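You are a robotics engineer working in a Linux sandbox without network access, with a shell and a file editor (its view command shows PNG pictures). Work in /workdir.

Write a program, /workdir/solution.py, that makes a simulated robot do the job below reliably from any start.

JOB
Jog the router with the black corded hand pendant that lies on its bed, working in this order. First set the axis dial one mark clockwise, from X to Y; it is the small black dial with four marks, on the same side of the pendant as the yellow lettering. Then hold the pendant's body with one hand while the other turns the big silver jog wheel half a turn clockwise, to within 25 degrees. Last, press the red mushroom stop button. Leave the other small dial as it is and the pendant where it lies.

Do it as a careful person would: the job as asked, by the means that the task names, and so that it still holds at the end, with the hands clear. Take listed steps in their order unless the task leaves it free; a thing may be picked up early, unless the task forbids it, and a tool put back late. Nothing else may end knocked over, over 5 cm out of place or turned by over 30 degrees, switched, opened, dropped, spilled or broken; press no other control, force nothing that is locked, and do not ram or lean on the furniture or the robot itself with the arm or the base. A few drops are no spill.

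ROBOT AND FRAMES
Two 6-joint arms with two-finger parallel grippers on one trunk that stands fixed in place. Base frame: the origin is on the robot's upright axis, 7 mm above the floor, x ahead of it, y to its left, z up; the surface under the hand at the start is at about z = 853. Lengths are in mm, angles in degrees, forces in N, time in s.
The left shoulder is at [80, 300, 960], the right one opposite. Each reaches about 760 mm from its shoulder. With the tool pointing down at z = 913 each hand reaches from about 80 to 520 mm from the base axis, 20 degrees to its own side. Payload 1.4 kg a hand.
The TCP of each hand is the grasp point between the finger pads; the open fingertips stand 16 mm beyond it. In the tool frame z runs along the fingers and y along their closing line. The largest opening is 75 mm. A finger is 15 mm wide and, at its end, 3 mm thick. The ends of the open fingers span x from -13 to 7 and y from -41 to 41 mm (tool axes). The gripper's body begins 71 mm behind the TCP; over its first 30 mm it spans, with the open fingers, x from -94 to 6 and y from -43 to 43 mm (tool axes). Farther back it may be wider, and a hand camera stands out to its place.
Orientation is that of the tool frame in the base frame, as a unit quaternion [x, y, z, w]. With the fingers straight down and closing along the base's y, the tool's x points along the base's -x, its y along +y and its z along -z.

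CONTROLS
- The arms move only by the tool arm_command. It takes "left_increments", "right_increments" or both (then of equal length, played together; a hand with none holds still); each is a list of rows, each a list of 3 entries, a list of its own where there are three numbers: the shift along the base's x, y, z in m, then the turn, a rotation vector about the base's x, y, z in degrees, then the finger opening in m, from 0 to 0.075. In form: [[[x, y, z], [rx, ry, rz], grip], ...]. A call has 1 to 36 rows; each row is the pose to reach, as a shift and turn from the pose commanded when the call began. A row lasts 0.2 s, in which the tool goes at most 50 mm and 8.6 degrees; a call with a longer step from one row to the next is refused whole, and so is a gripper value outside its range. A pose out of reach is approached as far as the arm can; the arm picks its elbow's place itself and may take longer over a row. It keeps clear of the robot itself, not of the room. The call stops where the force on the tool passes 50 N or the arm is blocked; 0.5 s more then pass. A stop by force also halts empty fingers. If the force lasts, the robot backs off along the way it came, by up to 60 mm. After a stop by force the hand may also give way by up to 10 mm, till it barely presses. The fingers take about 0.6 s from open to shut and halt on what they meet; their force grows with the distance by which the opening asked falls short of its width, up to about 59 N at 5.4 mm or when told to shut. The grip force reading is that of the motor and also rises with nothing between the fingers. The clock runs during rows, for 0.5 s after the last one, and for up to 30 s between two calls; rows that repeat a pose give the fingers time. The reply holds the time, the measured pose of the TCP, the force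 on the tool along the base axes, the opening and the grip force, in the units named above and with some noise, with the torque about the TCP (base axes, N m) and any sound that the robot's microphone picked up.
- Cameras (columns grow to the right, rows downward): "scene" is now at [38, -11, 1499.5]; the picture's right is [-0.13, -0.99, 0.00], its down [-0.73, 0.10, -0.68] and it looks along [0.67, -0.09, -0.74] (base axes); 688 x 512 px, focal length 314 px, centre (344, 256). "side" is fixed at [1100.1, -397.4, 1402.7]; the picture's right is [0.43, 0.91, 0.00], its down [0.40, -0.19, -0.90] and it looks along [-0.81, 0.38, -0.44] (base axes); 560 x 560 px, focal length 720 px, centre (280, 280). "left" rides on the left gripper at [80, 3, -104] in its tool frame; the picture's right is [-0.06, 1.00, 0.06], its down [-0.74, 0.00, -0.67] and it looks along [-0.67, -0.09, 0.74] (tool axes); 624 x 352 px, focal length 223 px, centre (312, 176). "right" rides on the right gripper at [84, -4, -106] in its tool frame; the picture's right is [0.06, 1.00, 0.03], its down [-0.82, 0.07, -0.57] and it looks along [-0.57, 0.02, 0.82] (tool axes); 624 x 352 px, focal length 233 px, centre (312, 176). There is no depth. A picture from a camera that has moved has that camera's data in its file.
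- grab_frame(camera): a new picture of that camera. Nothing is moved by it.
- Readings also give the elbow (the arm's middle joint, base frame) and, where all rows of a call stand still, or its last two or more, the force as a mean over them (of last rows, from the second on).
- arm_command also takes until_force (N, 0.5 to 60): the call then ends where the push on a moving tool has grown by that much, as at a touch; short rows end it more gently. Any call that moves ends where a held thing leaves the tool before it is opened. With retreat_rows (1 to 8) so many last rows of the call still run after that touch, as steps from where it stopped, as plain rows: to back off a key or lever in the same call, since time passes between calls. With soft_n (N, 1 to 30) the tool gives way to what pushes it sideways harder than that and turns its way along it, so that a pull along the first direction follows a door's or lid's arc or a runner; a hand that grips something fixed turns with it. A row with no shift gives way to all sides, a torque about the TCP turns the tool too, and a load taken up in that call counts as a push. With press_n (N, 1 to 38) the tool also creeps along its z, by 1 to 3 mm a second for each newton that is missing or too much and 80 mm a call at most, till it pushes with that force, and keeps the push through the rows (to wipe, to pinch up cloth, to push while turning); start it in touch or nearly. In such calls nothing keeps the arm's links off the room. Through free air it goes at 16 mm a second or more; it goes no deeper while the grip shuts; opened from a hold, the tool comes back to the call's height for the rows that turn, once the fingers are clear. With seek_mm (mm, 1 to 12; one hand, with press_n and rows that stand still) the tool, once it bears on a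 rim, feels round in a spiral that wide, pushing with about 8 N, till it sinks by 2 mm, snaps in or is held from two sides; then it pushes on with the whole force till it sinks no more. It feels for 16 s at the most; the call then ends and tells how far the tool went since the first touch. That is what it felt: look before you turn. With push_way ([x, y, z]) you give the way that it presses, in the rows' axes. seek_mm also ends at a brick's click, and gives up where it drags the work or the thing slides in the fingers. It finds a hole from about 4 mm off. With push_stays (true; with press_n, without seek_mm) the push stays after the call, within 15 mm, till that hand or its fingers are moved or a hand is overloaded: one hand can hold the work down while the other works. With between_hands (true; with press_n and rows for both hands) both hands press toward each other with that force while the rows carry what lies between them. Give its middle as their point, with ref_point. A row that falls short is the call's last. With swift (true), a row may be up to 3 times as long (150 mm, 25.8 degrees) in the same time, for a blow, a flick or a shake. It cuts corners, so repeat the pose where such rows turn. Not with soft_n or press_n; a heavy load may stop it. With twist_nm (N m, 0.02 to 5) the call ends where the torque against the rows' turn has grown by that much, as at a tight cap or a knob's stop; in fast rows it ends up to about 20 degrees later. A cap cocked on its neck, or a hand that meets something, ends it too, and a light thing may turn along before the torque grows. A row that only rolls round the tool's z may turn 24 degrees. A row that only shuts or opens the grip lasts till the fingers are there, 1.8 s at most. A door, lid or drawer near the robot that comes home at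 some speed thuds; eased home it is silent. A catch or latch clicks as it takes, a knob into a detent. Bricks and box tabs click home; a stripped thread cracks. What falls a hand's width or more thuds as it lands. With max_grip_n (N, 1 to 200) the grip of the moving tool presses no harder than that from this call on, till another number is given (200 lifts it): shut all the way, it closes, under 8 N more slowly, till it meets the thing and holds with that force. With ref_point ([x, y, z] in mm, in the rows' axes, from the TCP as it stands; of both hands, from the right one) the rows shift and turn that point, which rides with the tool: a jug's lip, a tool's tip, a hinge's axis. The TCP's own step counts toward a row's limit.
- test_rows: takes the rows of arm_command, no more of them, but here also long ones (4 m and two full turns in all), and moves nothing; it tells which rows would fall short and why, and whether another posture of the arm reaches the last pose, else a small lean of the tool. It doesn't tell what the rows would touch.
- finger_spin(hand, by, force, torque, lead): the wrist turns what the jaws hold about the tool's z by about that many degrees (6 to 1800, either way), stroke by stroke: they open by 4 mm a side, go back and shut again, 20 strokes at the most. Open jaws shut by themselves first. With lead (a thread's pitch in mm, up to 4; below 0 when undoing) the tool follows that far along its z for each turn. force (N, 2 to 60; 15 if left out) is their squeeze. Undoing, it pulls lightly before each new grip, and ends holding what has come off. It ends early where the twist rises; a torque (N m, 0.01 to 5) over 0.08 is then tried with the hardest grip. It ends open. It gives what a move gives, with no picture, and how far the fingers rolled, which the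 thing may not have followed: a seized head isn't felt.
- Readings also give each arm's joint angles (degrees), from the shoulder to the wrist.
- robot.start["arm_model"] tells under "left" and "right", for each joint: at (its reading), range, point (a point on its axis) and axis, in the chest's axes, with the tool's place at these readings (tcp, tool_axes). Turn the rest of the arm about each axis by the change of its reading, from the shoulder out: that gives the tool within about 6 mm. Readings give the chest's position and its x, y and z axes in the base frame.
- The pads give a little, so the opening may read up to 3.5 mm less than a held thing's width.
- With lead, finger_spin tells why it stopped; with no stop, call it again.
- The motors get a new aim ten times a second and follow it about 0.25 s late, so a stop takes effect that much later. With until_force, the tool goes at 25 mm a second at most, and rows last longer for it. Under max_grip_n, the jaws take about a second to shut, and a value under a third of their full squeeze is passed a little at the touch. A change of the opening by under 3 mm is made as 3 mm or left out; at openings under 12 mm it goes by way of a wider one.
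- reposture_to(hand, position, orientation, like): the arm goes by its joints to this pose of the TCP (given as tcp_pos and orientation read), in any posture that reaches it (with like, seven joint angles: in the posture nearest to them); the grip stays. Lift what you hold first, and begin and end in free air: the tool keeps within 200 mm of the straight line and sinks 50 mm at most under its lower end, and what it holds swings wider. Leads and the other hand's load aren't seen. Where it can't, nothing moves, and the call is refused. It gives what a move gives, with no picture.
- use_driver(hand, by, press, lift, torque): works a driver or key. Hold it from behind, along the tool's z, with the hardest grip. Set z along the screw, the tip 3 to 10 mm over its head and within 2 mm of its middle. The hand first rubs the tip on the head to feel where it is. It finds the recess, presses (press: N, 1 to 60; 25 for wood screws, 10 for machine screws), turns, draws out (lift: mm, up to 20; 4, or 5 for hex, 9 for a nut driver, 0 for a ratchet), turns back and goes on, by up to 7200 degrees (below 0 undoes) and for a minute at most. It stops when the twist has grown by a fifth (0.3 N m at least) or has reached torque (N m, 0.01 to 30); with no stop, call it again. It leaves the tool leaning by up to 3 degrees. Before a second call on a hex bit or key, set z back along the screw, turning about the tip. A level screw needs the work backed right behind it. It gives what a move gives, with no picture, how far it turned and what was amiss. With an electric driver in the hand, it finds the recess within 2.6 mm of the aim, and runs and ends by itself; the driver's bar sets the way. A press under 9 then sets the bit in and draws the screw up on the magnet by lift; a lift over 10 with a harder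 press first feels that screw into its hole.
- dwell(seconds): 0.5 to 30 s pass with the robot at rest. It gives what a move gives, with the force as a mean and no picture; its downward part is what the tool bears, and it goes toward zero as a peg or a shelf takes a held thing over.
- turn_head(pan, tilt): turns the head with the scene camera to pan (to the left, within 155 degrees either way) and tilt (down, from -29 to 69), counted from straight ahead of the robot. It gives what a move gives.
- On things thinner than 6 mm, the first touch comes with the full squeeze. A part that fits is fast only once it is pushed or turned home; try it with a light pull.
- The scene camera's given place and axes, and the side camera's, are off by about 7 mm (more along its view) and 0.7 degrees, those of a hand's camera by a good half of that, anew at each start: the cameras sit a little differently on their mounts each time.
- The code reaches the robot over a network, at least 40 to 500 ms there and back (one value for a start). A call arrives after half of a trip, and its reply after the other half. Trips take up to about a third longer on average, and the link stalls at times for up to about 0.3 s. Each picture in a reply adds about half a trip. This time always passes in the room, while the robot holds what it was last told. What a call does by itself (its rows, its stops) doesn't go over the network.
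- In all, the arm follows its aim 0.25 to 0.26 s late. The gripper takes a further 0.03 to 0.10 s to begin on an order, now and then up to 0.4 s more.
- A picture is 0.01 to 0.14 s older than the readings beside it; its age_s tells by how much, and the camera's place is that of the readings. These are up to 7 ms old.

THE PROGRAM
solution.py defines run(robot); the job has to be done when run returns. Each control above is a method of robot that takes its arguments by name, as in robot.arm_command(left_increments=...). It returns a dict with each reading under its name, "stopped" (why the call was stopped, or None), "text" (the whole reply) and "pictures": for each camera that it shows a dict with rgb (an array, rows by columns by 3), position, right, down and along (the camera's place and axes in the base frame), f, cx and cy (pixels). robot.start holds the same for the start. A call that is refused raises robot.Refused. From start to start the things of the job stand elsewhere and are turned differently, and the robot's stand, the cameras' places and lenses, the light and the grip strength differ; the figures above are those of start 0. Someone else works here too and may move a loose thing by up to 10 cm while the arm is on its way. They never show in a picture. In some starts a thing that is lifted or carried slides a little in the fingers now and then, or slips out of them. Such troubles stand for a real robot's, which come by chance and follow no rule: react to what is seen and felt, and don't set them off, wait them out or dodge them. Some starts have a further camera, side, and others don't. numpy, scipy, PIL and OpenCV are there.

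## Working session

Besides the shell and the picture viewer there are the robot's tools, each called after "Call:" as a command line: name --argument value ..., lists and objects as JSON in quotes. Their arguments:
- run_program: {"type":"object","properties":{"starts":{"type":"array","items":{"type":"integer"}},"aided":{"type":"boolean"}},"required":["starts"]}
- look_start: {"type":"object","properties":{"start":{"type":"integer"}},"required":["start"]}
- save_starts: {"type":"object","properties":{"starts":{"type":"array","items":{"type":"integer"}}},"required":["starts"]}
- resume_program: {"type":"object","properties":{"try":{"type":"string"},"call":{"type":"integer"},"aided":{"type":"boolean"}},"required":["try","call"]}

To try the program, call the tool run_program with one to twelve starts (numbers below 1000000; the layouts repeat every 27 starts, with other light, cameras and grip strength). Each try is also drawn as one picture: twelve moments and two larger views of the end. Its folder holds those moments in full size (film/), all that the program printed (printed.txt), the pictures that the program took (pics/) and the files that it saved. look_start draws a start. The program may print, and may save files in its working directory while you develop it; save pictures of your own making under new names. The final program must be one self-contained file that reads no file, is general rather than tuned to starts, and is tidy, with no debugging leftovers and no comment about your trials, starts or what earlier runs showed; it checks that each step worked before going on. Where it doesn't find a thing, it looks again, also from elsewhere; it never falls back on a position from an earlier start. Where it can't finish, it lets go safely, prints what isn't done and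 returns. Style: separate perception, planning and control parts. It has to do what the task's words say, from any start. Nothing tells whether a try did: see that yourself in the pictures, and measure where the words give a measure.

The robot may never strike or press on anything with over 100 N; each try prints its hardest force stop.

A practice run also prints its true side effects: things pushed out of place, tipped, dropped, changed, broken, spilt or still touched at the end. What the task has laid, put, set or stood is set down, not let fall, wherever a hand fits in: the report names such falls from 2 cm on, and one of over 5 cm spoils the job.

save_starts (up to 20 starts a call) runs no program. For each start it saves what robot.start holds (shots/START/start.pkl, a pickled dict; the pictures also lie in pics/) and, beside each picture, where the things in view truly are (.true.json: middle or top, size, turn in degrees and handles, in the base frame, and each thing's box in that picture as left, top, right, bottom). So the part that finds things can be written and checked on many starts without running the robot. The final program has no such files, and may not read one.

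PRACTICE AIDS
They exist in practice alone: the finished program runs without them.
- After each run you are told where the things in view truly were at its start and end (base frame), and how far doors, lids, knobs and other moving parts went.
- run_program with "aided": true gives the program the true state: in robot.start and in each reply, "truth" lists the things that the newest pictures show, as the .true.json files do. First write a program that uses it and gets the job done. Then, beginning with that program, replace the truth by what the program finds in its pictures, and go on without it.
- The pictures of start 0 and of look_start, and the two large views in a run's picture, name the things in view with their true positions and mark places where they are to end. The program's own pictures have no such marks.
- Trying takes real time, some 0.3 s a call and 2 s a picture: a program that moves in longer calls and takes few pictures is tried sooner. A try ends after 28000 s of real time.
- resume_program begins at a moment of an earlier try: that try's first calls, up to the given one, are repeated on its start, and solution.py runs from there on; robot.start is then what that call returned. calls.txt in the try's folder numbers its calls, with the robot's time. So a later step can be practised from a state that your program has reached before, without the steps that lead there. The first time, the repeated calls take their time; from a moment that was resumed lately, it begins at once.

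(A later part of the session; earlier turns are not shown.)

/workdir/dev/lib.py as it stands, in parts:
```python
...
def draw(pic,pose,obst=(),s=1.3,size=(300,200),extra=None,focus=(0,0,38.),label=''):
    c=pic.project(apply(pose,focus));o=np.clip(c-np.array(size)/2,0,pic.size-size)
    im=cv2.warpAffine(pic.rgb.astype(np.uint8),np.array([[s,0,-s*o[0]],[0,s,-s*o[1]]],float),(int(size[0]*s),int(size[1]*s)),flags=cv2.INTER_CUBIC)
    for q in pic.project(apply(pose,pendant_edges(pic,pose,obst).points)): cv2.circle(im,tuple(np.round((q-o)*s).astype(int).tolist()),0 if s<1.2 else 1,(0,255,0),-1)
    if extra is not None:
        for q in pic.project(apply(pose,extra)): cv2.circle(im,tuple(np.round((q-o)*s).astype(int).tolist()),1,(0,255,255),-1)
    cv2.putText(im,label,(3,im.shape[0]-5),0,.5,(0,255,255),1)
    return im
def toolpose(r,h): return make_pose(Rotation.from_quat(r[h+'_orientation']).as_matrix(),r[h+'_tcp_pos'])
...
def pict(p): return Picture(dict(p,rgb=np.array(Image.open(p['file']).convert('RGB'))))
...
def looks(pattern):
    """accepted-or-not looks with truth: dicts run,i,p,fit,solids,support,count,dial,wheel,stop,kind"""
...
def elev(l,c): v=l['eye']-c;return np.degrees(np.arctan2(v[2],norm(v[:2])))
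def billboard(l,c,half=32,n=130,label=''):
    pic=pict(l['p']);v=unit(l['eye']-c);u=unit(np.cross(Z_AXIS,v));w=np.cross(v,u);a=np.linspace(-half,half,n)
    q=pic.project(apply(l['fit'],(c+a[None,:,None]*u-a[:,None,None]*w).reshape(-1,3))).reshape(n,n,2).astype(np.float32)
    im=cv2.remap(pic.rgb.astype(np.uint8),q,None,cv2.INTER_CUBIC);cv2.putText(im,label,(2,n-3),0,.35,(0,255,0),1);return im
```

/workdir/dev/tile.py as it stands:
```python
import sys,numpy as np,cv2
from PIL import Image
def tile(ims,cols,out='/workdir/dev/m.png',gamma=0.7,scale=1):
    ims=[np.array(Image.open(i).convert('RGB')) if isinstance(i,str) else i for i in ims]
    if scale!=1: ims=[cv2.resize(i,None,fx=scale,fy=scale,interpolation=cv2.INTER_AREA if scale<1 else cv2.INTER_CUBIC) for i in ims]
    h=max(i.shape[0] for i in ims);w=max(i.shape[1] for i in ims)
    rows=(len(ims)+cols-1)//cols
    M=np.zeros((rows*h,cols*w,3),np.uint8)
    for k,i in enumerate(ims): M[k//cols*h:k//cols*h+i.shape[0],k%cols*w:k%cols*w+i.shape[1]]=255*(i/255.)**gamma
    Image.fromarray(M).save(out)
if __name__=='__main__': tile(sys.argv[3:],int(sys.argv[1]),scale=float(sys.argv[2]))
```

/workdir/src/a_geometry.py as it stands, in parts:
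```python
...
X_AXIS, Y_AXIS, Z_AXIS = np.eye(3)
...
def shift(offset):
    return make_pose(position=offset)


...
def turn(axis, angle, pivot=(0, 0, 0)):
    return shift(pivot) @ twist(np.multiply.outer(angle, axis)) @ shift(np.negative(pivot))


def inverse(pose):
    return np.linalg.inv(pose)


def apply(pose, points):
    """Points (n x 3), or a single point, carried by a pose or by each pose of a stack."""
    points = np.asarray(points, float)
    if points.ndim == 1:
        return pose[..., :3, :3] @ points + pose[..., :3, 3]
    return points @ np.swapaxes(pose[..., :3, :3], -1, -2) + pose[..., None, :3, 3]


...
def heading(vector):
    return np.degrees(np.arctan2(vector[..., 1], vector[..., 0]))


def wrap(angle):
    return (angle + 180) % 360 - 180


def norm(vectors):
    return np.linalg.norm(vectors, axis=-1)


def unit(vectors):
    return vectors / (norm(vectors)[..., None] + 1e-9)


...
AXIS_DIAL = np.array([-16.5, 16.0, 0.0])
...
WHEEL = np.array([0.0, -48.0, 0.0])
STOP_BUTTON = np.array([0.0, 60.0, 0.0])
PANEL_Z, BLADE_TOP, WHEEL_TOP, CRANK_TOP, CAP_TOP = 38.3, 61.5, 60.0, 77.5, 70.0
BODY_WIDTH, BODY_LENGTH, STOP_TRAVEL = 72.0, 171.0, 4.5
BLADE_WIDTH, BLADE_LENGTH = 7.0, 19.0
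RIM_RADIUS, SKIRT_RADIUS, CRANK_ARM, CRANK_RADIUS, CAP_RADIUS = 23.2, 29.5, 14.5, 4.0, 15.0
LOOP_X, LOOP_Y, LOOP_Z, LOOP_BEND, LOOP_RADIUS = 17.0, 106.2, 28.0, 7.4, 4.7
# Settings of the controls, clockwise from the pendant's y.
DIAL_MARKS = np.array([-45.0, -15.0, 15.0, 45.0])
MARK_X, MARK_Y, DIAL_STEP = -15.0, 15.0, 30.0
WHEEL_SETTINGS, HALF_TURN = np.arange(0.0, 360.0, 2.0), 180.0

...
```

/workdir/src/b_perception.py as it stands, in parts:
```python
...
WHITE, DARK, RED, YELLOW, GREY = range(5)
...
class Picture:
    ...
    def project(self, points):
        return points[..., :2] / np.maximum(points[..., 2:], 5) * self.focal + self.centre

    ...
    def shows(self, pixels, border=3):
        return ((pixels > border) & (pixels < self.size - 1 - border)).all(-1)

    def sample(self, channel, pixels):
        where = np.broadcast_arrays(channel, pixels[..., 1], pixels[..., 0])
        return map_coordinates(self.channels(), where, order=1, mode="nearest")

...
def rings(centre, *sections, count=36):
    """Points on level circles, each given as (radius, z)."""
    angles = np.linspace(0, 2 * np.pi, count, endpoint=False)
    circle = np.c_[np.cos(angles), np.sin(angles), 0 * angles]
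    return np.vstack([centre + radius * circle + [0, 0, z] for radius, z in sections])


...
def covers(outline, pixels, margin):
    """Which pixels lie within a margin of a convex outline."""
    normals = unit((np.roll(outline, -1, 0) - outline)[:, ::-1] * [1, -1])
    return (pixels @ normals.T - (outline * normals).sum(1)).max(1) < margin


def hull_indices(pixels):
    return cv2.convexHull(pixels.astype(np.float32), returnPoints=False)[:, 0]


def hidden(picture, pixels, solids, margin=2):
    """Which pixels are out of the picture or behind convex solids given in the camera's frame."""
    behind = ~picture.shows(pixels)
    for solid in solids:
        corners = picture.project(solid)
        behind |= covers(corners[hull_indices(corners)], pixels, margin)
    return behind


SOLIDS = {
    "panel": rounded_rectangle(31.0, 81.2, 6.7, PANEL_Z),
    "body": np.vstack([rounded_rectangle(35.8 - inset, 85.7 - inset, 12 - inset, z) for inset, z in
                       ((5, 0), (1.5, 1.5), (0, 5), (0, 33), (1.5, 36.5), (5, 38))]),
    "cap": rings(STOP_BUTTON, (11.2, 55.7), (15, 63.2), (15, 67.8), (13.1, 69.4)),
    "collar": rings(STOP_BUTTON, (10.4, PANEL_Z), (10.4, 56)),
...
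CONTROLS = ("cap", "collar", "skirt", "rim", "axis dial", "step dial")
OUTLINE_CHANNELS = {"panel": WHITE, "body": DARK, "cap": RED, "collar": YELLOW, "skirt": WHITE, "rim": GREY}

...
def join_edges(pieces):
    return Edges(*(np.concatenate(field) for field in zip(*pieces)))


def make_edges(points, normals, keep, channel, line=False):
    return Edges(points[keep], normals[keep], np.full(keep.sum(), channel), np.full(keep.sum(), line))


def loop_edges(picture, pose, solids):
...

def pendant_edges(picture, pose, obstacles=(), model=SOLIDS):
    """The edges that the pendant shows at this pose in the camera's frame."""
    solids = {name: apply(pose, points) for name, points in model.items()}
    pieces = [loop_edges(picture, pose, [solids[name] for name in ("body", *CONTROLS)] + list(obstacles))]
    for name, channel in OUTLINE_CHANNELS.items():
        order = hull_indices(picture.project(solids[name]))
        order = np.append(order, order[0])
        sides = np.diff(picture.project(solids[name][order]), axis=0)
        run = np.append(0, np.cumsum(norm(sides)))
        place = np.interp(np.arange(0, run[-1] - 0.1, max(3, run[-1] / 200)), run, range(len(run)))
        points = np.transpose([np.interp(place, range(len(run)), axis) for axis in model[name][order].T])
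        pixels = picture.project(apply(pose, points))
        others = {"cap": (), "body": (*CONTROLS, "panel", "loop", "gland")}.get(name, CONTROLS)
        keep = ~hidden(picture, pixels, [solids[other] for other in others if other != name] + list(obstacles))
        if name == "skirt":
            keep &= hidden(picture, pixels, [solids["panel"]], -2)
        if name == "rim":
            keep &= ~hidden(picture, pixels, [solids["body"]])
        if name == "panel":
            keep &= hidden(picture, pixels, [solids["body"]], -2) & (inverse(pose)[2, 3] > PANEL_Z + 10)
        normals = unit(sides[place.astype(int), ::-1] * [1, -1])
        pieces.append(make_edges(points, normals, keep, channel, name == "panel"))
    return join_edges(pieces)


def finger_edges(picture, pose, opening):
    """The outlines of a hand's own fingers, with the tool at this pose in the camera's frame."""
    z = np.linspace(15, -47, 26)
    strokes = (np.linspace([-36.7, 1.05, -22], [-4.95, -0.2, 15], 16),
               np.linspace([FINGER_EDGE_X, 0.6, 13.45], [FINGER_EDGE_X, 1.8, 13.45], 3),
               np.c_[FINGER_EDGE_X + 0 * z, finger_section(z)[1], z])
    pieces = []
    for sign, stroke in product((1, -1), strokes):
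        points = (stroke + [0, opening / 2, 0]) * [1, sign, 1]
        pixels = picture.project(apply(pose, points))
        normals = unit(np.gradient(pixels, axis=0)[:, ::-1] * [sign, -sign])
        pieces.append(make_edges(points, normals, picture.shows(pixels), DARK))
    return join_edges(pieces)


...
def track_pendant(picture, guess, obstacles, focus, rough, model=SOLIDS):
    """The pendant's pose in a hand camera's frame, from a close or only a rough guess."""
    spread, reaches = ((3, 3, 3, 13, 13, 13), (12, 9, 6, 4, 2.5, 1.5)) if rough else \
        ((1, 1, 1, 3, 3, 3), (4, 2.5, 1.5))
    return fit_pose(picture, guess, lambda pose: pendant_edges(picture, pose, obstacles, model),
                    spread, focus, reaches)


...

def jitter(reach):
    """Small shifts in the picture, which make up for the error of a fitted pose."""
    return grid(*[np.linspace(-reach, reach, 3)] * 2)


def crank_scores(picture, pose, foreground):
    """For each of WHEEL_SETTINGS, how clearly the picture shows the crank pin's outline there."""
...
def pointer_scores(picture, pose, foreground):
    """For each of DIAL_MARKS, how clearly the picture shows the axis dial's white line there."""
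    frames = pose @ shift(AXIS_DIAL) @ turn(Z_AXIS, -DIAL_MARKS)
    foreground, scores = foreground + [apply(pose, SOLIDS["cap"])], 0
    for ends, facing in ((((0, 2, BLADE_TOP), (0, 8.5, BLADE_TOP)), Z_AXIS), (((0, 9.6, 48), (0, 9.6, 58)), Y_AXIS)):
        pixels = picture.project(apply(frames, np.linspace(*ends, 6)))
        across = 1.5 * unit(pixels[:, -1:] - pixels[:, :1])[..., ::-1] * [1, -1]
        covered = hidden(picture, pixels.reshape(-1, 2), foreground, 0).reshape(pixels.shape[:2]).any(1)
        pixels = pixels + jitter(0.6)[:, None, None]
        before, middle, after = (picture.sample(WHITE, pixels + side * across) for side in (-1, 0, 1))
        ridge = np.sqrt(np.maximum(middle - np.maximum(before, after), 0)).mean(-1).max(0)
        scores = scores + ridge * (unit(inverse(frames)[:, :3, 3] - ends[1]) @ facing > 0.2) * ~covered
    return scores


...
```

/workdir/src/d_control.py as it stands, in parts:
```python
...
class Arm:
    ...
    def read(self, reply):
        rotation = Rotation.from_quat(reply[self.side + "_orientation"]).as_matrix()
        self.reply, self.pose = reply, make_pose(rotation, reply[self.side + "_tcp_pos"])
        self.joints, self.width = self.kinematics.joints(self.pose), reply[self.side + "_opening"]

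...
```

View /workdir/dev/m.png

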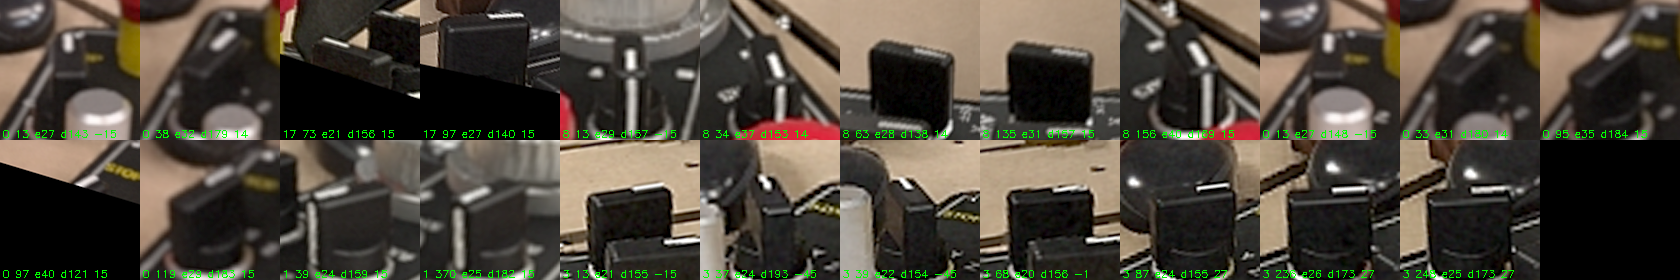

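```bash
cd /workdir; cp -r src src_008; python3 - <<'E'
import re
p='src/a_geometry.py';s=open(p).read()
s=s.replace("""DIAL_MARKS = np.array([-45.0, -15.0, 15.0, 45.0])
MARK_X, MARK_Y, DIAL_STEP = -15.0, 15.0, 30.0
""","""DIAL_SETTINGS, MARK_X, MARK_Y = np.arange(-45.0, 46.0, 2.0), -15.0, 15.0
""");open(p,'w').write(s)
p='src/b_perception.py';s=open(p).read()
s=s.replace('DIAL_MARKS','DIAL_SETTINGS').replace("\n\n\n\n\ndef jitter","\n\n\ndef jitter")
old=s[s.index("def hidden("):s.index("SOLIDS = {")]
new='''def hidden(picture, pixels, solids, margin=2):
    """Which pixels are out of the picture or on convex solids given in the camera's frame."""
    behind = ~picture.shows(pixels)
    for solid in solids:
        corners = picture.project(solid)
        behind |= covers(corners[hull_indices(corners)], pixels, margin)
    return behind


def in_front(solids, point):
    return [solid for solid in solids if norm(solid.mean(0)) < norm(point)]


'''
s=s.replace(old,new)
old=s[s.index("def pendant_edges("):s.index("def finger_edges(")]
new='''def trace_outline(picture, pose, solid):
    """Evenly spaced points on a convex solid's outline, and their normals in the picture."""
    corners = picture.project(apply(pose, solid))
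    order = hull_indices(corners)
    order = np.append(order, order[0])
    sides = np.diff(corners[order], axis=0)
    run = np.append(0, np.cumsum(norm(sides)))
    place = np.interp(np.arange(0, run[-1] - 0.1, max(3, run[-1] / 200)), run, range(len(run)))
    points = np.transpose([np.interp(place, range(len(run)), axis) for axis in solid[order].T])
    return points, unit(sides[place.astype(int), ::-1] * [1, -1])


def pendant_edges(picture, pose, hands=(), model=SOLIDS):
    """The edges that the pendant shows at this pose in the camera's frame."""
    solids = {name: apply(pose, points) for name, points in model.items()}
    height = inverse(pose)[2, 3] - PANEL_Z
    masks = {"cap": (), "body": DARK_PARTS if height < -2 else (*DARK_PARTS, *CONTROLS, "panel")}
    pieces = [loop_edges(picture, pose, [solids[name] for name in ("body", *CONTROLS)] + list(hands))]
    for name, channel in OUTLINE_CHANNELS.items():
        points, normals = trace_outline(picture, pose, model[name])
        pixels = picture.project(apply(pose, points))
        others = [solids[other] for other in masks.get(name, CONTROLS) if other != name]
        others += in_front(hands, solids[name].mean(0)) if channel in (RED, YELLOW) else hands
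        keep = ~hidden(picture, pixels, others)
        if name == "skirt":
            keep &= hidden(picture, pixels, [solids["panel"]], -2) & (height > 0)
        if name == "rim" or name == "collar" and height < 0:
            keep &= ~hidden(picture, pixels, [solids["body"]])
        if name == "panel":
            keep &= hidden(picture, pixels, [solids["body"]], -2) & (height > 10)
        pieces.append(make_edges(points, normals, keep, channel, name == "panel"))
    return join_edges(pieces)


'''
s=s.replace(old,new)
s=s.replace('''OUTLINE_CHANNELS =''','''DARK_PARTS = ("axis dial", "step dial", "loop", "gland")
OUTLINE_CHANNELS =''')
open(p,'w').write(s)
E
cd dev; cat > t3.py <<'E'
from lib import *
D=[l for l in looks(sys.argv[1]) if l['support']>55 and l['count']>80];c=AXIS_DIAL+[0,0,61];o=[]
for l in D:
    if l['seen'][0] and l['kind']!='close' and elev(l,c)>15 and norm(l['eye']-c)<230:
        s=pointer_scores(pict(l['p']),l['fit'],l['solids'][:5]);a=DIAL_SETTINGS[s.argmax()];t=np.abs(DIAL_SETTINGS-l['dial']).argmin()
        o.append((round(elev(l,c)),f"e{elev(l,c):.0f} d{norm(l['eye']-c):.0f} err{a-l['dial']:+.0f} s{s.max():.1f} loss{s.max()-s[t]:.1f} m{s[t]-s[abs(DIAL_SETTINGS-l['dial'])>11].max():.1f}"))
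for i,x in enumerate(sorted(o)): print(x[1],end=' | ' if i%4<3 else '\n')
E
python3 t3.py '007*,008*'
cat > t5.py <<'E'
from lib import *
# replay the tracker along a run: t5.py RUN from to
Ls=[l for l in looks(sys.argv[1]) if int(sys.argv[2])<=l['i']<=int(sys.argv[3])];P=None;ims=[]
for l in Ls:
    T=toolpose(l['reply'],l['side'])@inverse(l['mount'])
    if P is None: P=T@l['guess'];P0=P
    f=track_pendant(pict(l['p']),inverse(T)@P,l['solids'],l['focus'],False);P=T@f.pose
    print(l['i'],int(l['support']),int(100*f.support),f.count,(apply(P,l['focus'])-apply(P0,l['focus'])).round().astype(int),end=' | ')
    if str(l['i']) in sys.argv[4:]: ims.append(draw(pict(l['p']),f.pose,l['solids'],1,(624,220)))
if ims: tile(ims,3)
E
echo; python3 t5.py 008_start1 172 226 174 200 220
```

```text
e15 d202 err+13 s6.8 loss0.9 m-0.9 | e15 d220 err-2 s13.9 loss0.5 m1.7 | e15 d227 err-3 s14.7 loss6.2 m-1.1 | e16 d127 err-4 s10.5 loss0.3 m1.7
e16 d160 err-2 s8.7 loss0.9 m4.9 | e16 d173 err+24 s4.7 loss0.7 m-0.7 | e16 d174 err+3 s14.2 loss1.0 m7.9 | e16 d187 err-2 s8.8 loss0.1 m0.9
e16 d193 err+6 s9.7 loss0.4 m-0.2 | e16 d225 err+5 s11.7 loss0.8 m3.4 | e16 d226 err+0 s6.7 loss0.0 m1.8 | e16 d226 err-0 s8.5 loss0.0 m1.3
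e16 d228 err-0 s6.5 loss0.0 m1.7 | e16 d229 err+4 s8.6 loss0.2 m1.4 | e17 d135 err-2 s11.0 loss0.0 m1.0 | e17 d189 err-38 s1.9 loss0.4 m-0.4
e17 d205 err+6 s6.2 loss0.7 m-0.4 | e17 d219 err+4 s8.6 loss0.1 m5.4 | e18 d140 err+0 s11.8 loss0.0 m10.0 | e18 d140 err+1 s4.1 loss0.1 m3.0
e18 d152 err+0 s9.8 loss0.0 m0.8 | e18 d154 err+1 s8.7 loss0.0 m3.5 | e18 d154 err-8 s6.1 loss1.4 m-1.0 | e18 d197 err+10 s4.6 loss0.0 m-0.0
e19 d153 err+2 s7.4 loss0.4 m0.1 | e20 d152 err+0 s10.1 loss0.0 m5.8 | e20 d205 err-59 s2.0 loss0.1 m-0.1 | e21 d207 err+2 s10.0 loss0.2 m0.2
e22 d153 err+2 s11.2 loss0.5 m1.1 | e22 d157 err+6 s14.4 loss3.6 m-2.6 | e22 d203 err+0 s6.9 loss0.0 m2.4 | e23 d171 err-4 s10.3 loss0.9 m1.3
e23 d180 err+2 s14.9 loss1.7 m-0.2 | e23 d191 err+2 s10.7 loss0.5 m4.4 | e23 d208 err+10 s4.3 loss1.0 m-0.8 | e24 d207 err+2 s10.5 loss0.6 m0.3
e24 d220 err+6 s8.9 loss0.3 m1.1 | e25 d141 err+0 s7.1 loss0.0 m4.2 | e25 d145 err-2 s6.6 loss0.1 m3.1 | e25 d171 err-4 s10.9 loss1.1 m0.8
e25 d198 err+25 s0.5 loss0.4 m-0.4 | e25 d214 err+0 s12.8 loss0.0 m1.2 | e25 d215 err+2 s12.6 loss0.2 m0.6 | e25 d216 err+0 s14.1 loss0.0 m8.4
e25 d216 err+0 s16.9 loss0.0 m11.2 | e25 d218 err+0 s13.2 loss0.0 m1.3 | e26 d136 err+2 s4.9 loss0.0 m1.5 | e27 d155 err+0 s17.0 loss0.0 m14.1
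e27 d181 err-36 s3.4 loss3.4 m-3.4 | e28 d198 err-2 s4.1 loss0.0 m0.1 | e28 d199 err+0 s5.7 loss0.0 m0.5 | e28 d207 err+0 s6.2 loss0.0 m1.1
e29 d154 err+0 s5.3 loss0.0 m1.2 | e29 d178 err+1 s6.8 loss0.0 m1.4 | e29 d204 err-10 s1.1 loss0.5 m-0.3 | e29 d210 err+2 s6.1 loss0.3 m0.7
e31 d176 err+3 s7.3 loss0.5 m1.4 | e31 d202 err+0 s16.0 loss0.0 m4.3 | e31 d228 err-2 s6.3 loss0.3 m0.6 | e32 d206 err+0 s9.2 loss0.0 m2.7
e33 d182 err+0 s5.9 loss0.0 m0.7 | e33 d221 err+8 s5.0 loss0.1 m0.3 | e35 d204 err-2 s16.5 loss0.1 m5.0 | e36 d150 err+1 s16.6 loss0.7 m12.5
e38 d118 err-60 s0.0 loss0.0 m0.0 | e38 d165 err-8 s11.9 loss5.4 m0.5 | e39 d206 err-4 s17.6 loss2.9 m-0.6 | 
174 44 47 121 [ 1  0 -1] | 176 50 47 125 [ 3 -1  0] | 178 53 55 142 [ 1 -1 -2] | 180 48 51 135 [ 2  0 -1] | 184 36 48 123 [ 2  0 -1] | 186 40 47 121 [ 3 -1  0] | 188 42 52 135 [ 3  0 -1] | 190 50 52 141 [ 3  0 -1] | 192 51 52 143 [ 3 -1 -1] | 194 49 52 139 [ 3  0 -1] | 196 49 50 135 [ 2  0 -1] | 200 44 48 121 [3 0 0] | 202 42 47 122 [ 3 -1  0] | 204 45 48 121 [ 3 -1  0] | 206 46 49 123 [ 3 -1  0] | 208 39 46 117 [ 4 -1  0] | 210 60 48 115 [ 4 -1  0] | 212 45 52 106 [ 4 -1  1] | 214 43 59 149 [ 3  0 -1] | 216 50 61 150 [ 1  2 -1] | 218 29 48 114 [0 3 0] | 220 43 53 123 [3 5 1] | 222 37 58 116 [4 1 0] | 224 40 57 140 [4 1 0] | 226 48 59 142 [4 1 0] | 
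```

View /workdir/dev/m.png

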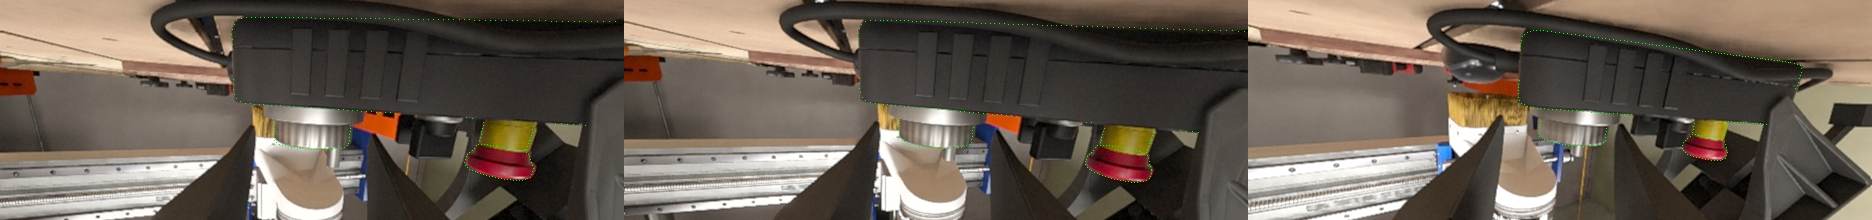

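```bash
cd /workdir/dev; nproc; cat > t6.py <<'E'
import os;os.environ['OMP_NUM_THREADS']='1';os.environ['OPENBLAS_NUM_THREADS']='1'
from lib import *
from multiprocessing import Pool
D=[l for l in looks(sys.argv[1]) if l['support']>44 and not(l['run']=='008_start1' and 198<l['i']<228)]
D=[l for l in D if l['kind']!='close'][::2]+[l for l in D if l['kind']=='close'][::3]
def one(i):
    l=D[i];R=np.random.default_rng(i);pic=pict(l['p']);t=track_pendant(pic,l['fit'],l['solids'],l['focus'],False);o=[]
    for rough in (False,False,True):
        d=R.uniform(10,100) if not rough else R.uniform(10,70);a=R.uniform(0,6.3);g=t.pose@shift([d*np.cos(a),d*np.sin(a),0])@turn(Z_AXIS,R.normal()*6)
        f=track_pendant(pic,g,l['solids'],l['focus'],rough);e=norm(apply(f.pose,l['focus'])-apply(t.pose,l['focus']))
        o.append((l['kind']=='close',rough,d,e,f.support,f.count,f.doubt,t.support,t.count,t.doubt,l['eye'][2]))
    return o
if __name__=='__main__':
    A=np.array(sum(Pool().map(one,range(len(D))),[]));np.save('A.npy',A);np.set_printoptions(precision=2)
    for c in(0,1):
        m=A[:,0]==c;print('close' if c else 'far',m.sum()//3,'true support',np.percentile(A[m,7],[0,2,5,10,25,50]),'count',np.percentile(A[m,8],[0,2,5,10,50]),'doubt',np.percentile(A[m,9],[50,90,98]))
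        for r in(0,1):
            b=A[m&(A[:,1]==r)];w=b[(b[:,3]>5)&(b[:,5]>60)];print('  rough',r,'recovered',[(lo,round((b[(b[:,2]>lo)&(b[:,2]<lo+15),3]<5).mean().item(),2)) for lo in(10,25,40,55)],'wrong',[(round(x[4]*100),int(x[3])) for x in w[np.argsort(-w[:,4])[:10]]])
E
time python3 t6.py '007*,008*'
```

```text
2
far 85 true support [0.54 0.58 0.63 0.66 0.72 0.79] count [ 23.    65.36  88.   120.   166.  ] doubt [0.56 1.02 1.23]
  rough 0 recovered [(10, 0.56), (25, 0.07), (40, 0.0), (55, 0.0)] wrong [(74, 13), (55, 9), (52, 5), (44, 15), (44, 11), (44, 18), (43, 21), (39, 7), (35, 8), (34, 15)]
  rough 1 recovered [(10, 0.94), (25, 0.94), (40, 0.91), (55, 0.75)] wrong [(65, 10), (58, 19), (54, 15), (52, 43), (48, 34), (35, 26), (29, 15), (28, 40), (22, 73)]
close 109 true support [0.45 0.48 0.5  0.53 0.55 0.62] count [ 71.   88.   90.   94.6 143. ] doubt [0.41 0.55 0.64]
  rough 0 recovered [(10, 0.62), (25, 0.06), (40, 0.0), (55, 0.0)] wrong [(54, 7), (47, 49), (47, 5), (45, 35), (43, 5), (43, 23), (43, 19), (40, 11), (40, 15), (39, 6)]
  rough 1 recovered [(10, 0.95), (25, 0.84), (40, 0.72), (55, 0.47)] wrong [(73, 54), (62, 8), (47, 23), (47, 29), (46, 11), (46, 17), (45, 9), (44, 18), (43, 9), (43, 18)]
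real	1m35.032s
user	3m1.385s
sys	0m2.259s
```

```bash
cd /workdir/dev; cat > t7.py <<'E'
from lib import *
D=[l for l in looks(sys.argv[1]) if l['support']>50 and l['count']>80 and l['seen'][1]];c=WHEEL+[0,0,64];o=[]
for l in D:
    if norm(l['eye']-c)>230: continue
    s=crank_scores(pict(l['p']),l['fit'],l['solids'][:5])
    if s.max()==0: continue
    a=WHEEL_SETTINGS[s.argmax()];near=abs(wrap(WHEEL_SETTINGS-l['wheel']))<12;m=s[near].max()-s[abs(wrap(WHEEL_SETTINGS-l['wheel']))>20].max()
    o.append((elev(l,c),m,billboard(l,c,30,130,f"{l['run'][9:]} e{elev(l,c):.0f} w{l['wheel']:.0f} {wrap(a-l['wheel']):+.0f} m{m:.1f}")))
o.sort(key=lambda x:x[0])
for lo,hi in((-40,-10),(-10,0),(0,10),(10,20),(20,30),(30,90)):
    m=[x[1] for x in o if lo<=x[0]<hi];print(lo,len(m),np.percentile(m,[0,10,25,50]) if m else '')
hi=[x for x in o if x[0]>10];bad=[x for x in hi if x[1]<1.5];lo=[x for x in o if x[0]<=10]
pick=lambda L,n:[L[int(i)][2] for i in np.linspace(0,len(L)-1,min(n,len(L)))]
tile(pick(lo,12)+pick(hi,12)+pick(bad,12),12)
E
python3 t7.py '007*,008*'
```

```text
-40 48 [-4.5 -3.1 -1.4 -0.4]
-10 81 [-2.3 -0.6 -0.1  0.4]
0 35 [-1.4 -0.3 -0.   0.2]
10 50 [-1.5 -0.1  0.3  0.9]
20 46 [-0.3  0.1  0.4  1.9]
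30 29 [-0.9  0.7  1.7  2.8]
```

View /workdir/dev/m.png

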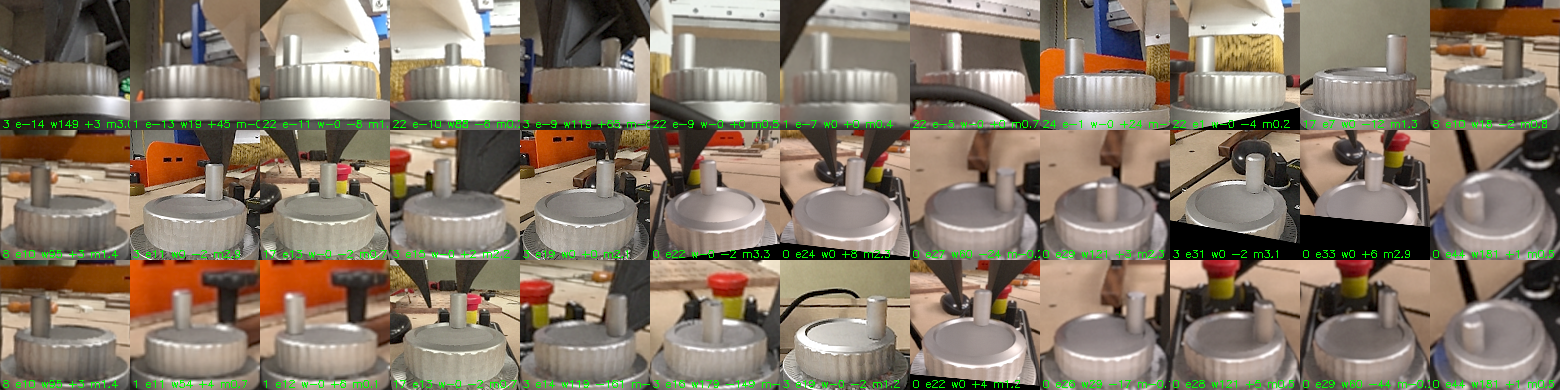

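```bash
cd /workdir/dev; cat > t8.py <<'E'
from lib import *
from scipy.optimize import minimize
from scipy.special import logsumexp
def feats(picture,pose,foreground):
    eye = inverse(pose)[:3, 3]
    feet = apply(turn(Z_AXIS, -WHEEL_SETTINGS, WHEEL), WHEEL + CRANK_ARM * Y_AXIS)
    frames = pose @ shift(feet) @ turn(Z_AXIS, heading(eye - feet))
    arc = rings(0, (CRANK_RADIUS, 0), count=18)[[-2, -1, 0, 1, 2]]
    far = -1 if eye[2] > CRANK_TOP else 1
    strokes = [np.linspace((0, y, z), (0, y, z + 6), 5) for z in (61, 70, 80, 51) for y in (-CRANK_RADIUS, CRANK_RADIUS)]
    strokes += [far * arc + (CRANK_TOP - 0.5) * Z_AXIS, arc + WHEEL_TOP * Z_AXIS, arc + (WHEEL_TOP-1) * Z_AXIS]
    strokes += [arc + z*Z_AXIS for z in np.linspace(61.5,75,7)]
    pixels = picture.project(apply(frames, np.vstack(strokes))).reshape(len(feet), len(strokes), -1, 2)
    if hidden(picture, pixels[:,-7:].reshape(-1, 2), in_front(foreground,apply(pose,WHEEL+[0,0,65])), 0).mean() > 0.1: return None
    normals = unit(np.gradient(pixels, axis=2)[..., ::-1] * [1, -1])
    pixels = pixels + jitter(0.6)[:, None, None, None]
    steps = [picture.sample(channel, pixels + normals) - picture.sample(channel, pixels - normals) for channel in (WHITE, GREY)]
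    S = np.log1p(np.minimum(np.hypot(steps[0].mean(-1), 1.5 * steps[1].mean(-1)),40)/4)
    W,G=(picture.sample(c,pixels[:,:,-7:]) for c in(WHITE,GREY))
    ref=picture.project(apply(pose,rings(WHEEL,(6,WHEEL_TOP),(21,WHEEL_TOP))));tint=np.median(picture.sample(GREY,ref)/picture.sample(WHITE,ref))
    return np.stack([S[...,0:2].sum(-1),S[...,2:4].sum(-1),S[...,4:6].sum(-1),S[...,6:8].sum(-1),S[...,8],S[...,9],S[...,10],
       np.log1p(W.std(-2)/2).mean(-1),np.log1p(np.abs(np.diff(W,axis=-2))/2).mean((-1,-2)),S[...,-7:].mean(-1),np.log1p(np.abs(G-tint*W).mean((-1,-2))/3),np.log1p(G.std((-1,-2))/2)],-1)
D=[l for l in looks(sys.argv[1]) if l['support']>55 and l['count']>80 and l['seen'][1]];c=WHEEL+[0,0,64];X=[];Y=[];E=[]
for l in D:
    if norm(l['eye']-c)>260 or elev(l,c)<6: continue
    f=feats(pict(l['p']),l['fit'],l['solids'])
    if f is not None: X.append(f);Y.append(l['wheel']);E.append(elev(l,c))
X,Y,E=map(np.array,(X,Y,E));err=wrap(WHEEL_SETTINGS-Y[:,None]);pickle.dump((X,Y,E),open('X.pkl','wb'));print(len(X))
def fit(cols,w=None):
    A=np.stack([X[...,c].sum(-1) for c in cols],-1)
    def loss(w):
        s=A@w;j=s.argmax(1);s=s.max(1);a=np.take_along_axis(A,j[:,None,:,None],1)[:,0];p=np.exp(s-logsumexp(s,1)[:,None]);t=s-.5*(err/5)**2;q=np.exp(t-logsumexp(t,1)[:,None])
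        return (logsumexp(s,1)-logsumexp(t,1)).mean()+.003*w@w,np.einsum('nk,nkf->f',p-q,a)/len(A)+.006*w
    if w is None: w=minimize(loss,np.ones(len(cols))*.1,jac=True,method='L-BFGS-B').x
    w=np.array(w,float);s=(A@w).max(1);e=err[range(len(s)),s.argmax(1)];m=np.where(abs(err)<12,s,-99).max(1)-np.where(abs(err)>20,s,-99).max(1)
    print(cols,w,'loss %.2f'%loss(w)[0],'sd %.1f'%e[abs(e)<20].std(),'bad',e[abs(e)>=14],'margin',np.percentile(m,[0,5,25,50]))
fit([[0,1,4,5]],[1]);fit([[i] for i in range(12)]);fit([[0,1,4,5],[7]]);fit([[0,1,4,6],[7]]);fit([[0,1,4,5],[9]]);fit([[0,1,4,6],[9]]);fit([[0,1,4,6],[9],[2,3]]);fit([[0,1,4,6],[9],[10]])
E
python3 t8.py '006*,007*,008*'
```

```text
191
[[0, 1, 4, 5]] [1.] loss 1.14 sd 5.8 bad [ -14.7  -17.1  -17.1  -23.1  -20.    24.   -80.   127.2 -122.   140.   160.   -43.   -18.   -76.   -58.   -23.6   67.1  -32.   -38.    68.1   88.    14.5  -93.5   68.   -26.  -141.  -147.2  -15.2] margin [-1.5 -0.3  0.4  1.5]
[[0], [1], [2], [3], [4], [5], [6], [7], [8], [9], [10], [11]] [ 1.7  2.5 -0.6 -0.2  1.1  2.4  0.4 -0.8 -1.1 -1.  -0.2 -0.7] loss 0.76 sd 5.7 bad [-14.7  24.9 -17.1 -17.1 -23.1 -20.   24.   82.   32.  -16.  -15.6 -25.6  87.1  14.  -38.   70.1  20.5 -20. ] margin [-3.  -0.1  1.6  4.6]
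[[0, 1, 4, 5], [7]] [ 2.5 -2. ] loss 0.77 sd 6.1 bad [ -14.7  -17.1  -23.1   32.9  -20.    24.    84.   -18.   -15.6  -23.6   71.1   16.   -38.    68.1   26.    88.    14.5  -22.   -22.   -30.   -22.   -28.   -19.  -147.2   14.8] margin [-1.5 -0.2  1.5  4.9]
[[0, 1, 4, 6], [7]] [ 2.3 -1.7] loss 0.79 sd 6.5 bad [  14.   -16.7  -14.7  -15.1  -15.1   20.9  -20.    26.5   24.5   14.   -82.    34.6   15.9  -18.   -15.6  -19.6   71.1 -178.   -38.  -164.   -38.    74.1   32.   -22.   -14.   -26.   -22. ] margin [-3.1 -0.6  1.4  4.5]
[[0, 1, 4, 5], [9]] [ 2.5 -3. ] loss 0.78 sd 6.1 bad [  14.   -16.7  -14.7  -15.1  -17.1  -23.1  -20.    22.   -80.  -122.   -18.   -84.   -23.6   16.   -32.    70.1  -20.   -26.  -147.2  -15.2] margin [-2.3 -0.1  1.3  4.4]
[[0, 1, 4, 6], [9]] [ 2.3 -2.3] loss 0.81 sd 6.3 bad [  16.   -16.7  -14.7  -15.1  -15.1   20.9  -20.    26.5   24.5   14.   -78.   -80.    34.6  -18.   -84.   -15.6  -19.6   69.1 -178.  -174.   -38.  -170.   -32.    74.1   26.   -22.   -26.   -22. ] margin [-2.6 -0.7  1.3  3.9]
[[0, 1, 4, 6], [9], [2, 3]] [ 2.4 -2.2 -0.6] loss 0.80 sd 6.3 bad [  16.   -16.7  -14.7  -15.1  -15.1   20.9  -20.    26.5   24.5   14.   -80.   -84.  -120.    32.6  -18.   -84.   -17.6   17.1  -34.  -164.   -32.    74.1   28.   -20.   -26.   -22. ] margin [-2.7 -0.9  1.5  4.5]
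[[0, 1, 4, 6], [9], [10]] [ 2.3 -2.3  0.1] loss 0.81 sd 6.3 bad [  16.   -16.7  -14.7  -15.1  -15.1   20.9  -20.    26.5   24.5   14.   -78.   -80.    34.6  -18.   -84.   -15.6  -19.6   69.1 -178.  -174.   -38.  -170.   -32.    74.1   26.   -22.   -26.   -22. ] margin [-2.6 -0.7  1.3  3.9]
```

```bash
cd /workdir/dev; cat > t9.py <<'E'
from lib import *
D=[l for l in looks(sys.argv[1]) if l['support']>65 and l['count']>120 and l['seen'][1]];c=WHEEL+[0,0,64];G={}
for l in D:
    if norm(l['eye']-c)>220 or not 6<elev(l,c)<40: continue
    foot=apply(turn(Z_AXIS,-l['wheel'],WHEEL),WHEEL+CRANK_ARM*Y_AXIS);h=heading(l['eye']-foot);F=l['fit']@shift(foot)@turn(Z_AXIS,h);pic=pict(l['p'])
    side=np.sin(np.radians(90-l['wheel']-h));k=('L' if side<-.6 else 'R' if side>.6 else 'N' if np.cos(np.radians(90-l['wheel']-h))>0 else 'F',elev(l,c)>20)
    y,z=np.meshgrid(np.linspace(-10,10,161),np.linspace(85,52,265));q=pic.project(apply(F,np.c_[0*y.ravel(),y.ravel(),z.ravel()]))
    if not pic.shows(q).all(): continue
    w=pic.sample(WHITE,q).reshape(y.shape);g=np.hypot(*np.gradient(cv2.GaussianBlur(w,(0,0),2)));G.setdefault(k,[]).append(np.log1p(g*3))
ims=[]
for k in sorted(G):
    m=np.mean(G[k],0);im=np.repeat((m/m.max()*255).astype(np.uint8)[...,None],3,2).copy()
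    im[::6,[48,112]]=(255,0,0);im[[60,200],::6]=(255,0,0);cv2.putText(im,f'{k[0]}{int(k[1])} {len(G[k])}',(2,12),0,.45,(0,255,0),1);ims.append(im)
tile(ims,8)
E
python3 t9.py '006*,007*,008*'
```

```text
(no output)
```

View /workdir/dev/m.png

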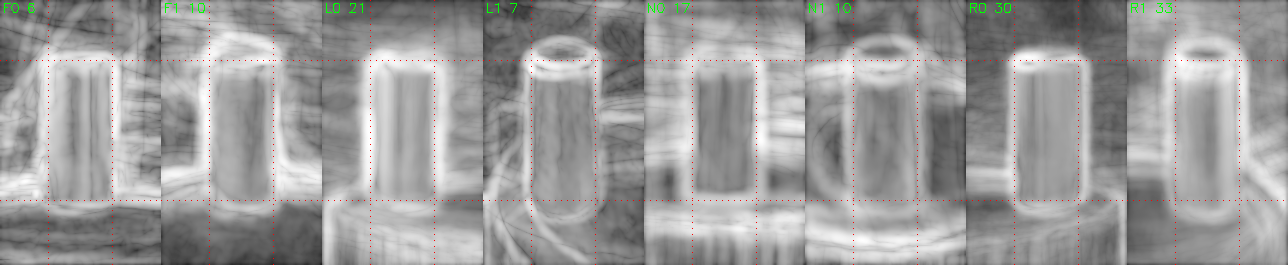

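```bash
cd /workdir/dev; sed -i 's/38.3, 61.5, 60.0, 77.5, 70.0/38.3, 61.5, 60.0, 78.3, 70.0/; s/23.2, 29.5, 14.5, 4.0, 15.0/23.2, 29.5, 14.5, 4.6, 15.0/' ../src/a_geometry.py; sed -i '$d' t8.py; echo 'fit([[0,1,4,5]],[1]);fit([[i] for i in range(12)]);fit([[0,1,4,5],[7]]);fit([[0,1,4,5],[8]]);fit([[0,1,4,5],[9]]);fit([[0,1,4,5],[9],[2,3]])' >> t8.py; python3 t8.py '006*,007*,008*'
```

```text
190
[[0, 1, 4, 5]] [1.] loss 1.03 sd 5.6 bad [ -18.7  -19.1  -17.1  -15.1  -24.    16.5   18.   -80.   125.2 -122.   -49.   122.7  -74.   -97.    69.1  -30.   -28.    28.    88.    18.5  -91.5  -24.    16.   -14.  -139.  -151.2] margin [-2.5 -0.4  0.5  1.4]
[[0], [1], [2], [3], [4], [5], [6], [7], [8], [9], [10], [11]] [ 1.7  2.3 -0.5 -0.1  2.4  2.6  0.1 -1.1 -1.1 -0.6 -0.1 -0.2] loss 0.64 sd 5.1 bad [-14.7 -21.1 -17.1 -15.1 -24.   16.5  18.   92.  -74.  -17.6  71.1 -36.  -38.   14.  -14. ] margin [-2.2  0.1  2.1  4.6]
[[0, 1, 4, 5], [7]] [ 2.7 -2.2] loss 0.63 sd 5.5 bad [ -18.7   18.9  -19.1  -24.    16.5   18.    92.  -153.   122.7  -74.   -23.6   69.1  -30.   -28.    28.    92.    18.5  -91.5  -20.    16.   -14. ] margin [-4.1 -0.4  2.   4.9]
[[0, 1, 4, 5], [8]] [ 2.7 -2.6] loss 0.64 sd 5.9 bad [ -18.7  -19.1  -17.1  -15.1  -24.    16.5   18.    92.  -155.   122.7  -74.   -17.6   17.1  -30.   -28.    28.    92.    18.5  -20.    16.   -14.  -151.2] margin [-2.8 -0.7  2.   4.8]
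[[0, 1, 4, 5], [9]] [ 2.7 -2.7] loss 0.66 sd 5.6 bad [ -18.7  -19.1  -15.1  -24.    16.5   18.   -74.  -155.   122.7  -74.    69.1  -28.   -28.    18.5  -87.5  -24.    16.   -14.  -151.2] margin [-5.1 -0.5  1.9  4.7]
[[0, 1, 4, 5], [9], [2, 3]] [ 2.8 -2.5 -0.5] loss 0.65 sd 5.3 bad [ -18.7  -21.1  -15.1  -24.    16.5   92.  -155.   122.7  -74.   -17.6   69.1  -36.   -36.   -87.5  104.    16.   -14.  -147.2] margin [-5.2 -0.5  2.   5. ]
```

```bash
cd /workdir/dev; sed -e 's/E.append(elev(l,c))/E.append(elev(l,c));l["ok"]=1/' -e '$d' t8.py > t8b.py; cat >> t8b.py <<'E'
D=[l for l in D if 'ok' in l];s=(X[...,[0,1,4,5]].sum(-1)-X[...,8]).max(1);e=err[range(len(s)),s.argmax(1)]
tile([billboard(l,c,30,150,f"{l['run'][9:]} {l['i']} s{l['support']:.0f} w{l['wheel']:.0f} {x:+.0f}") for l,x in zip(D,e) if abs(x)>22],12)
E
python3 t8b.py '006*,007*,008*'
```

```text
190
```

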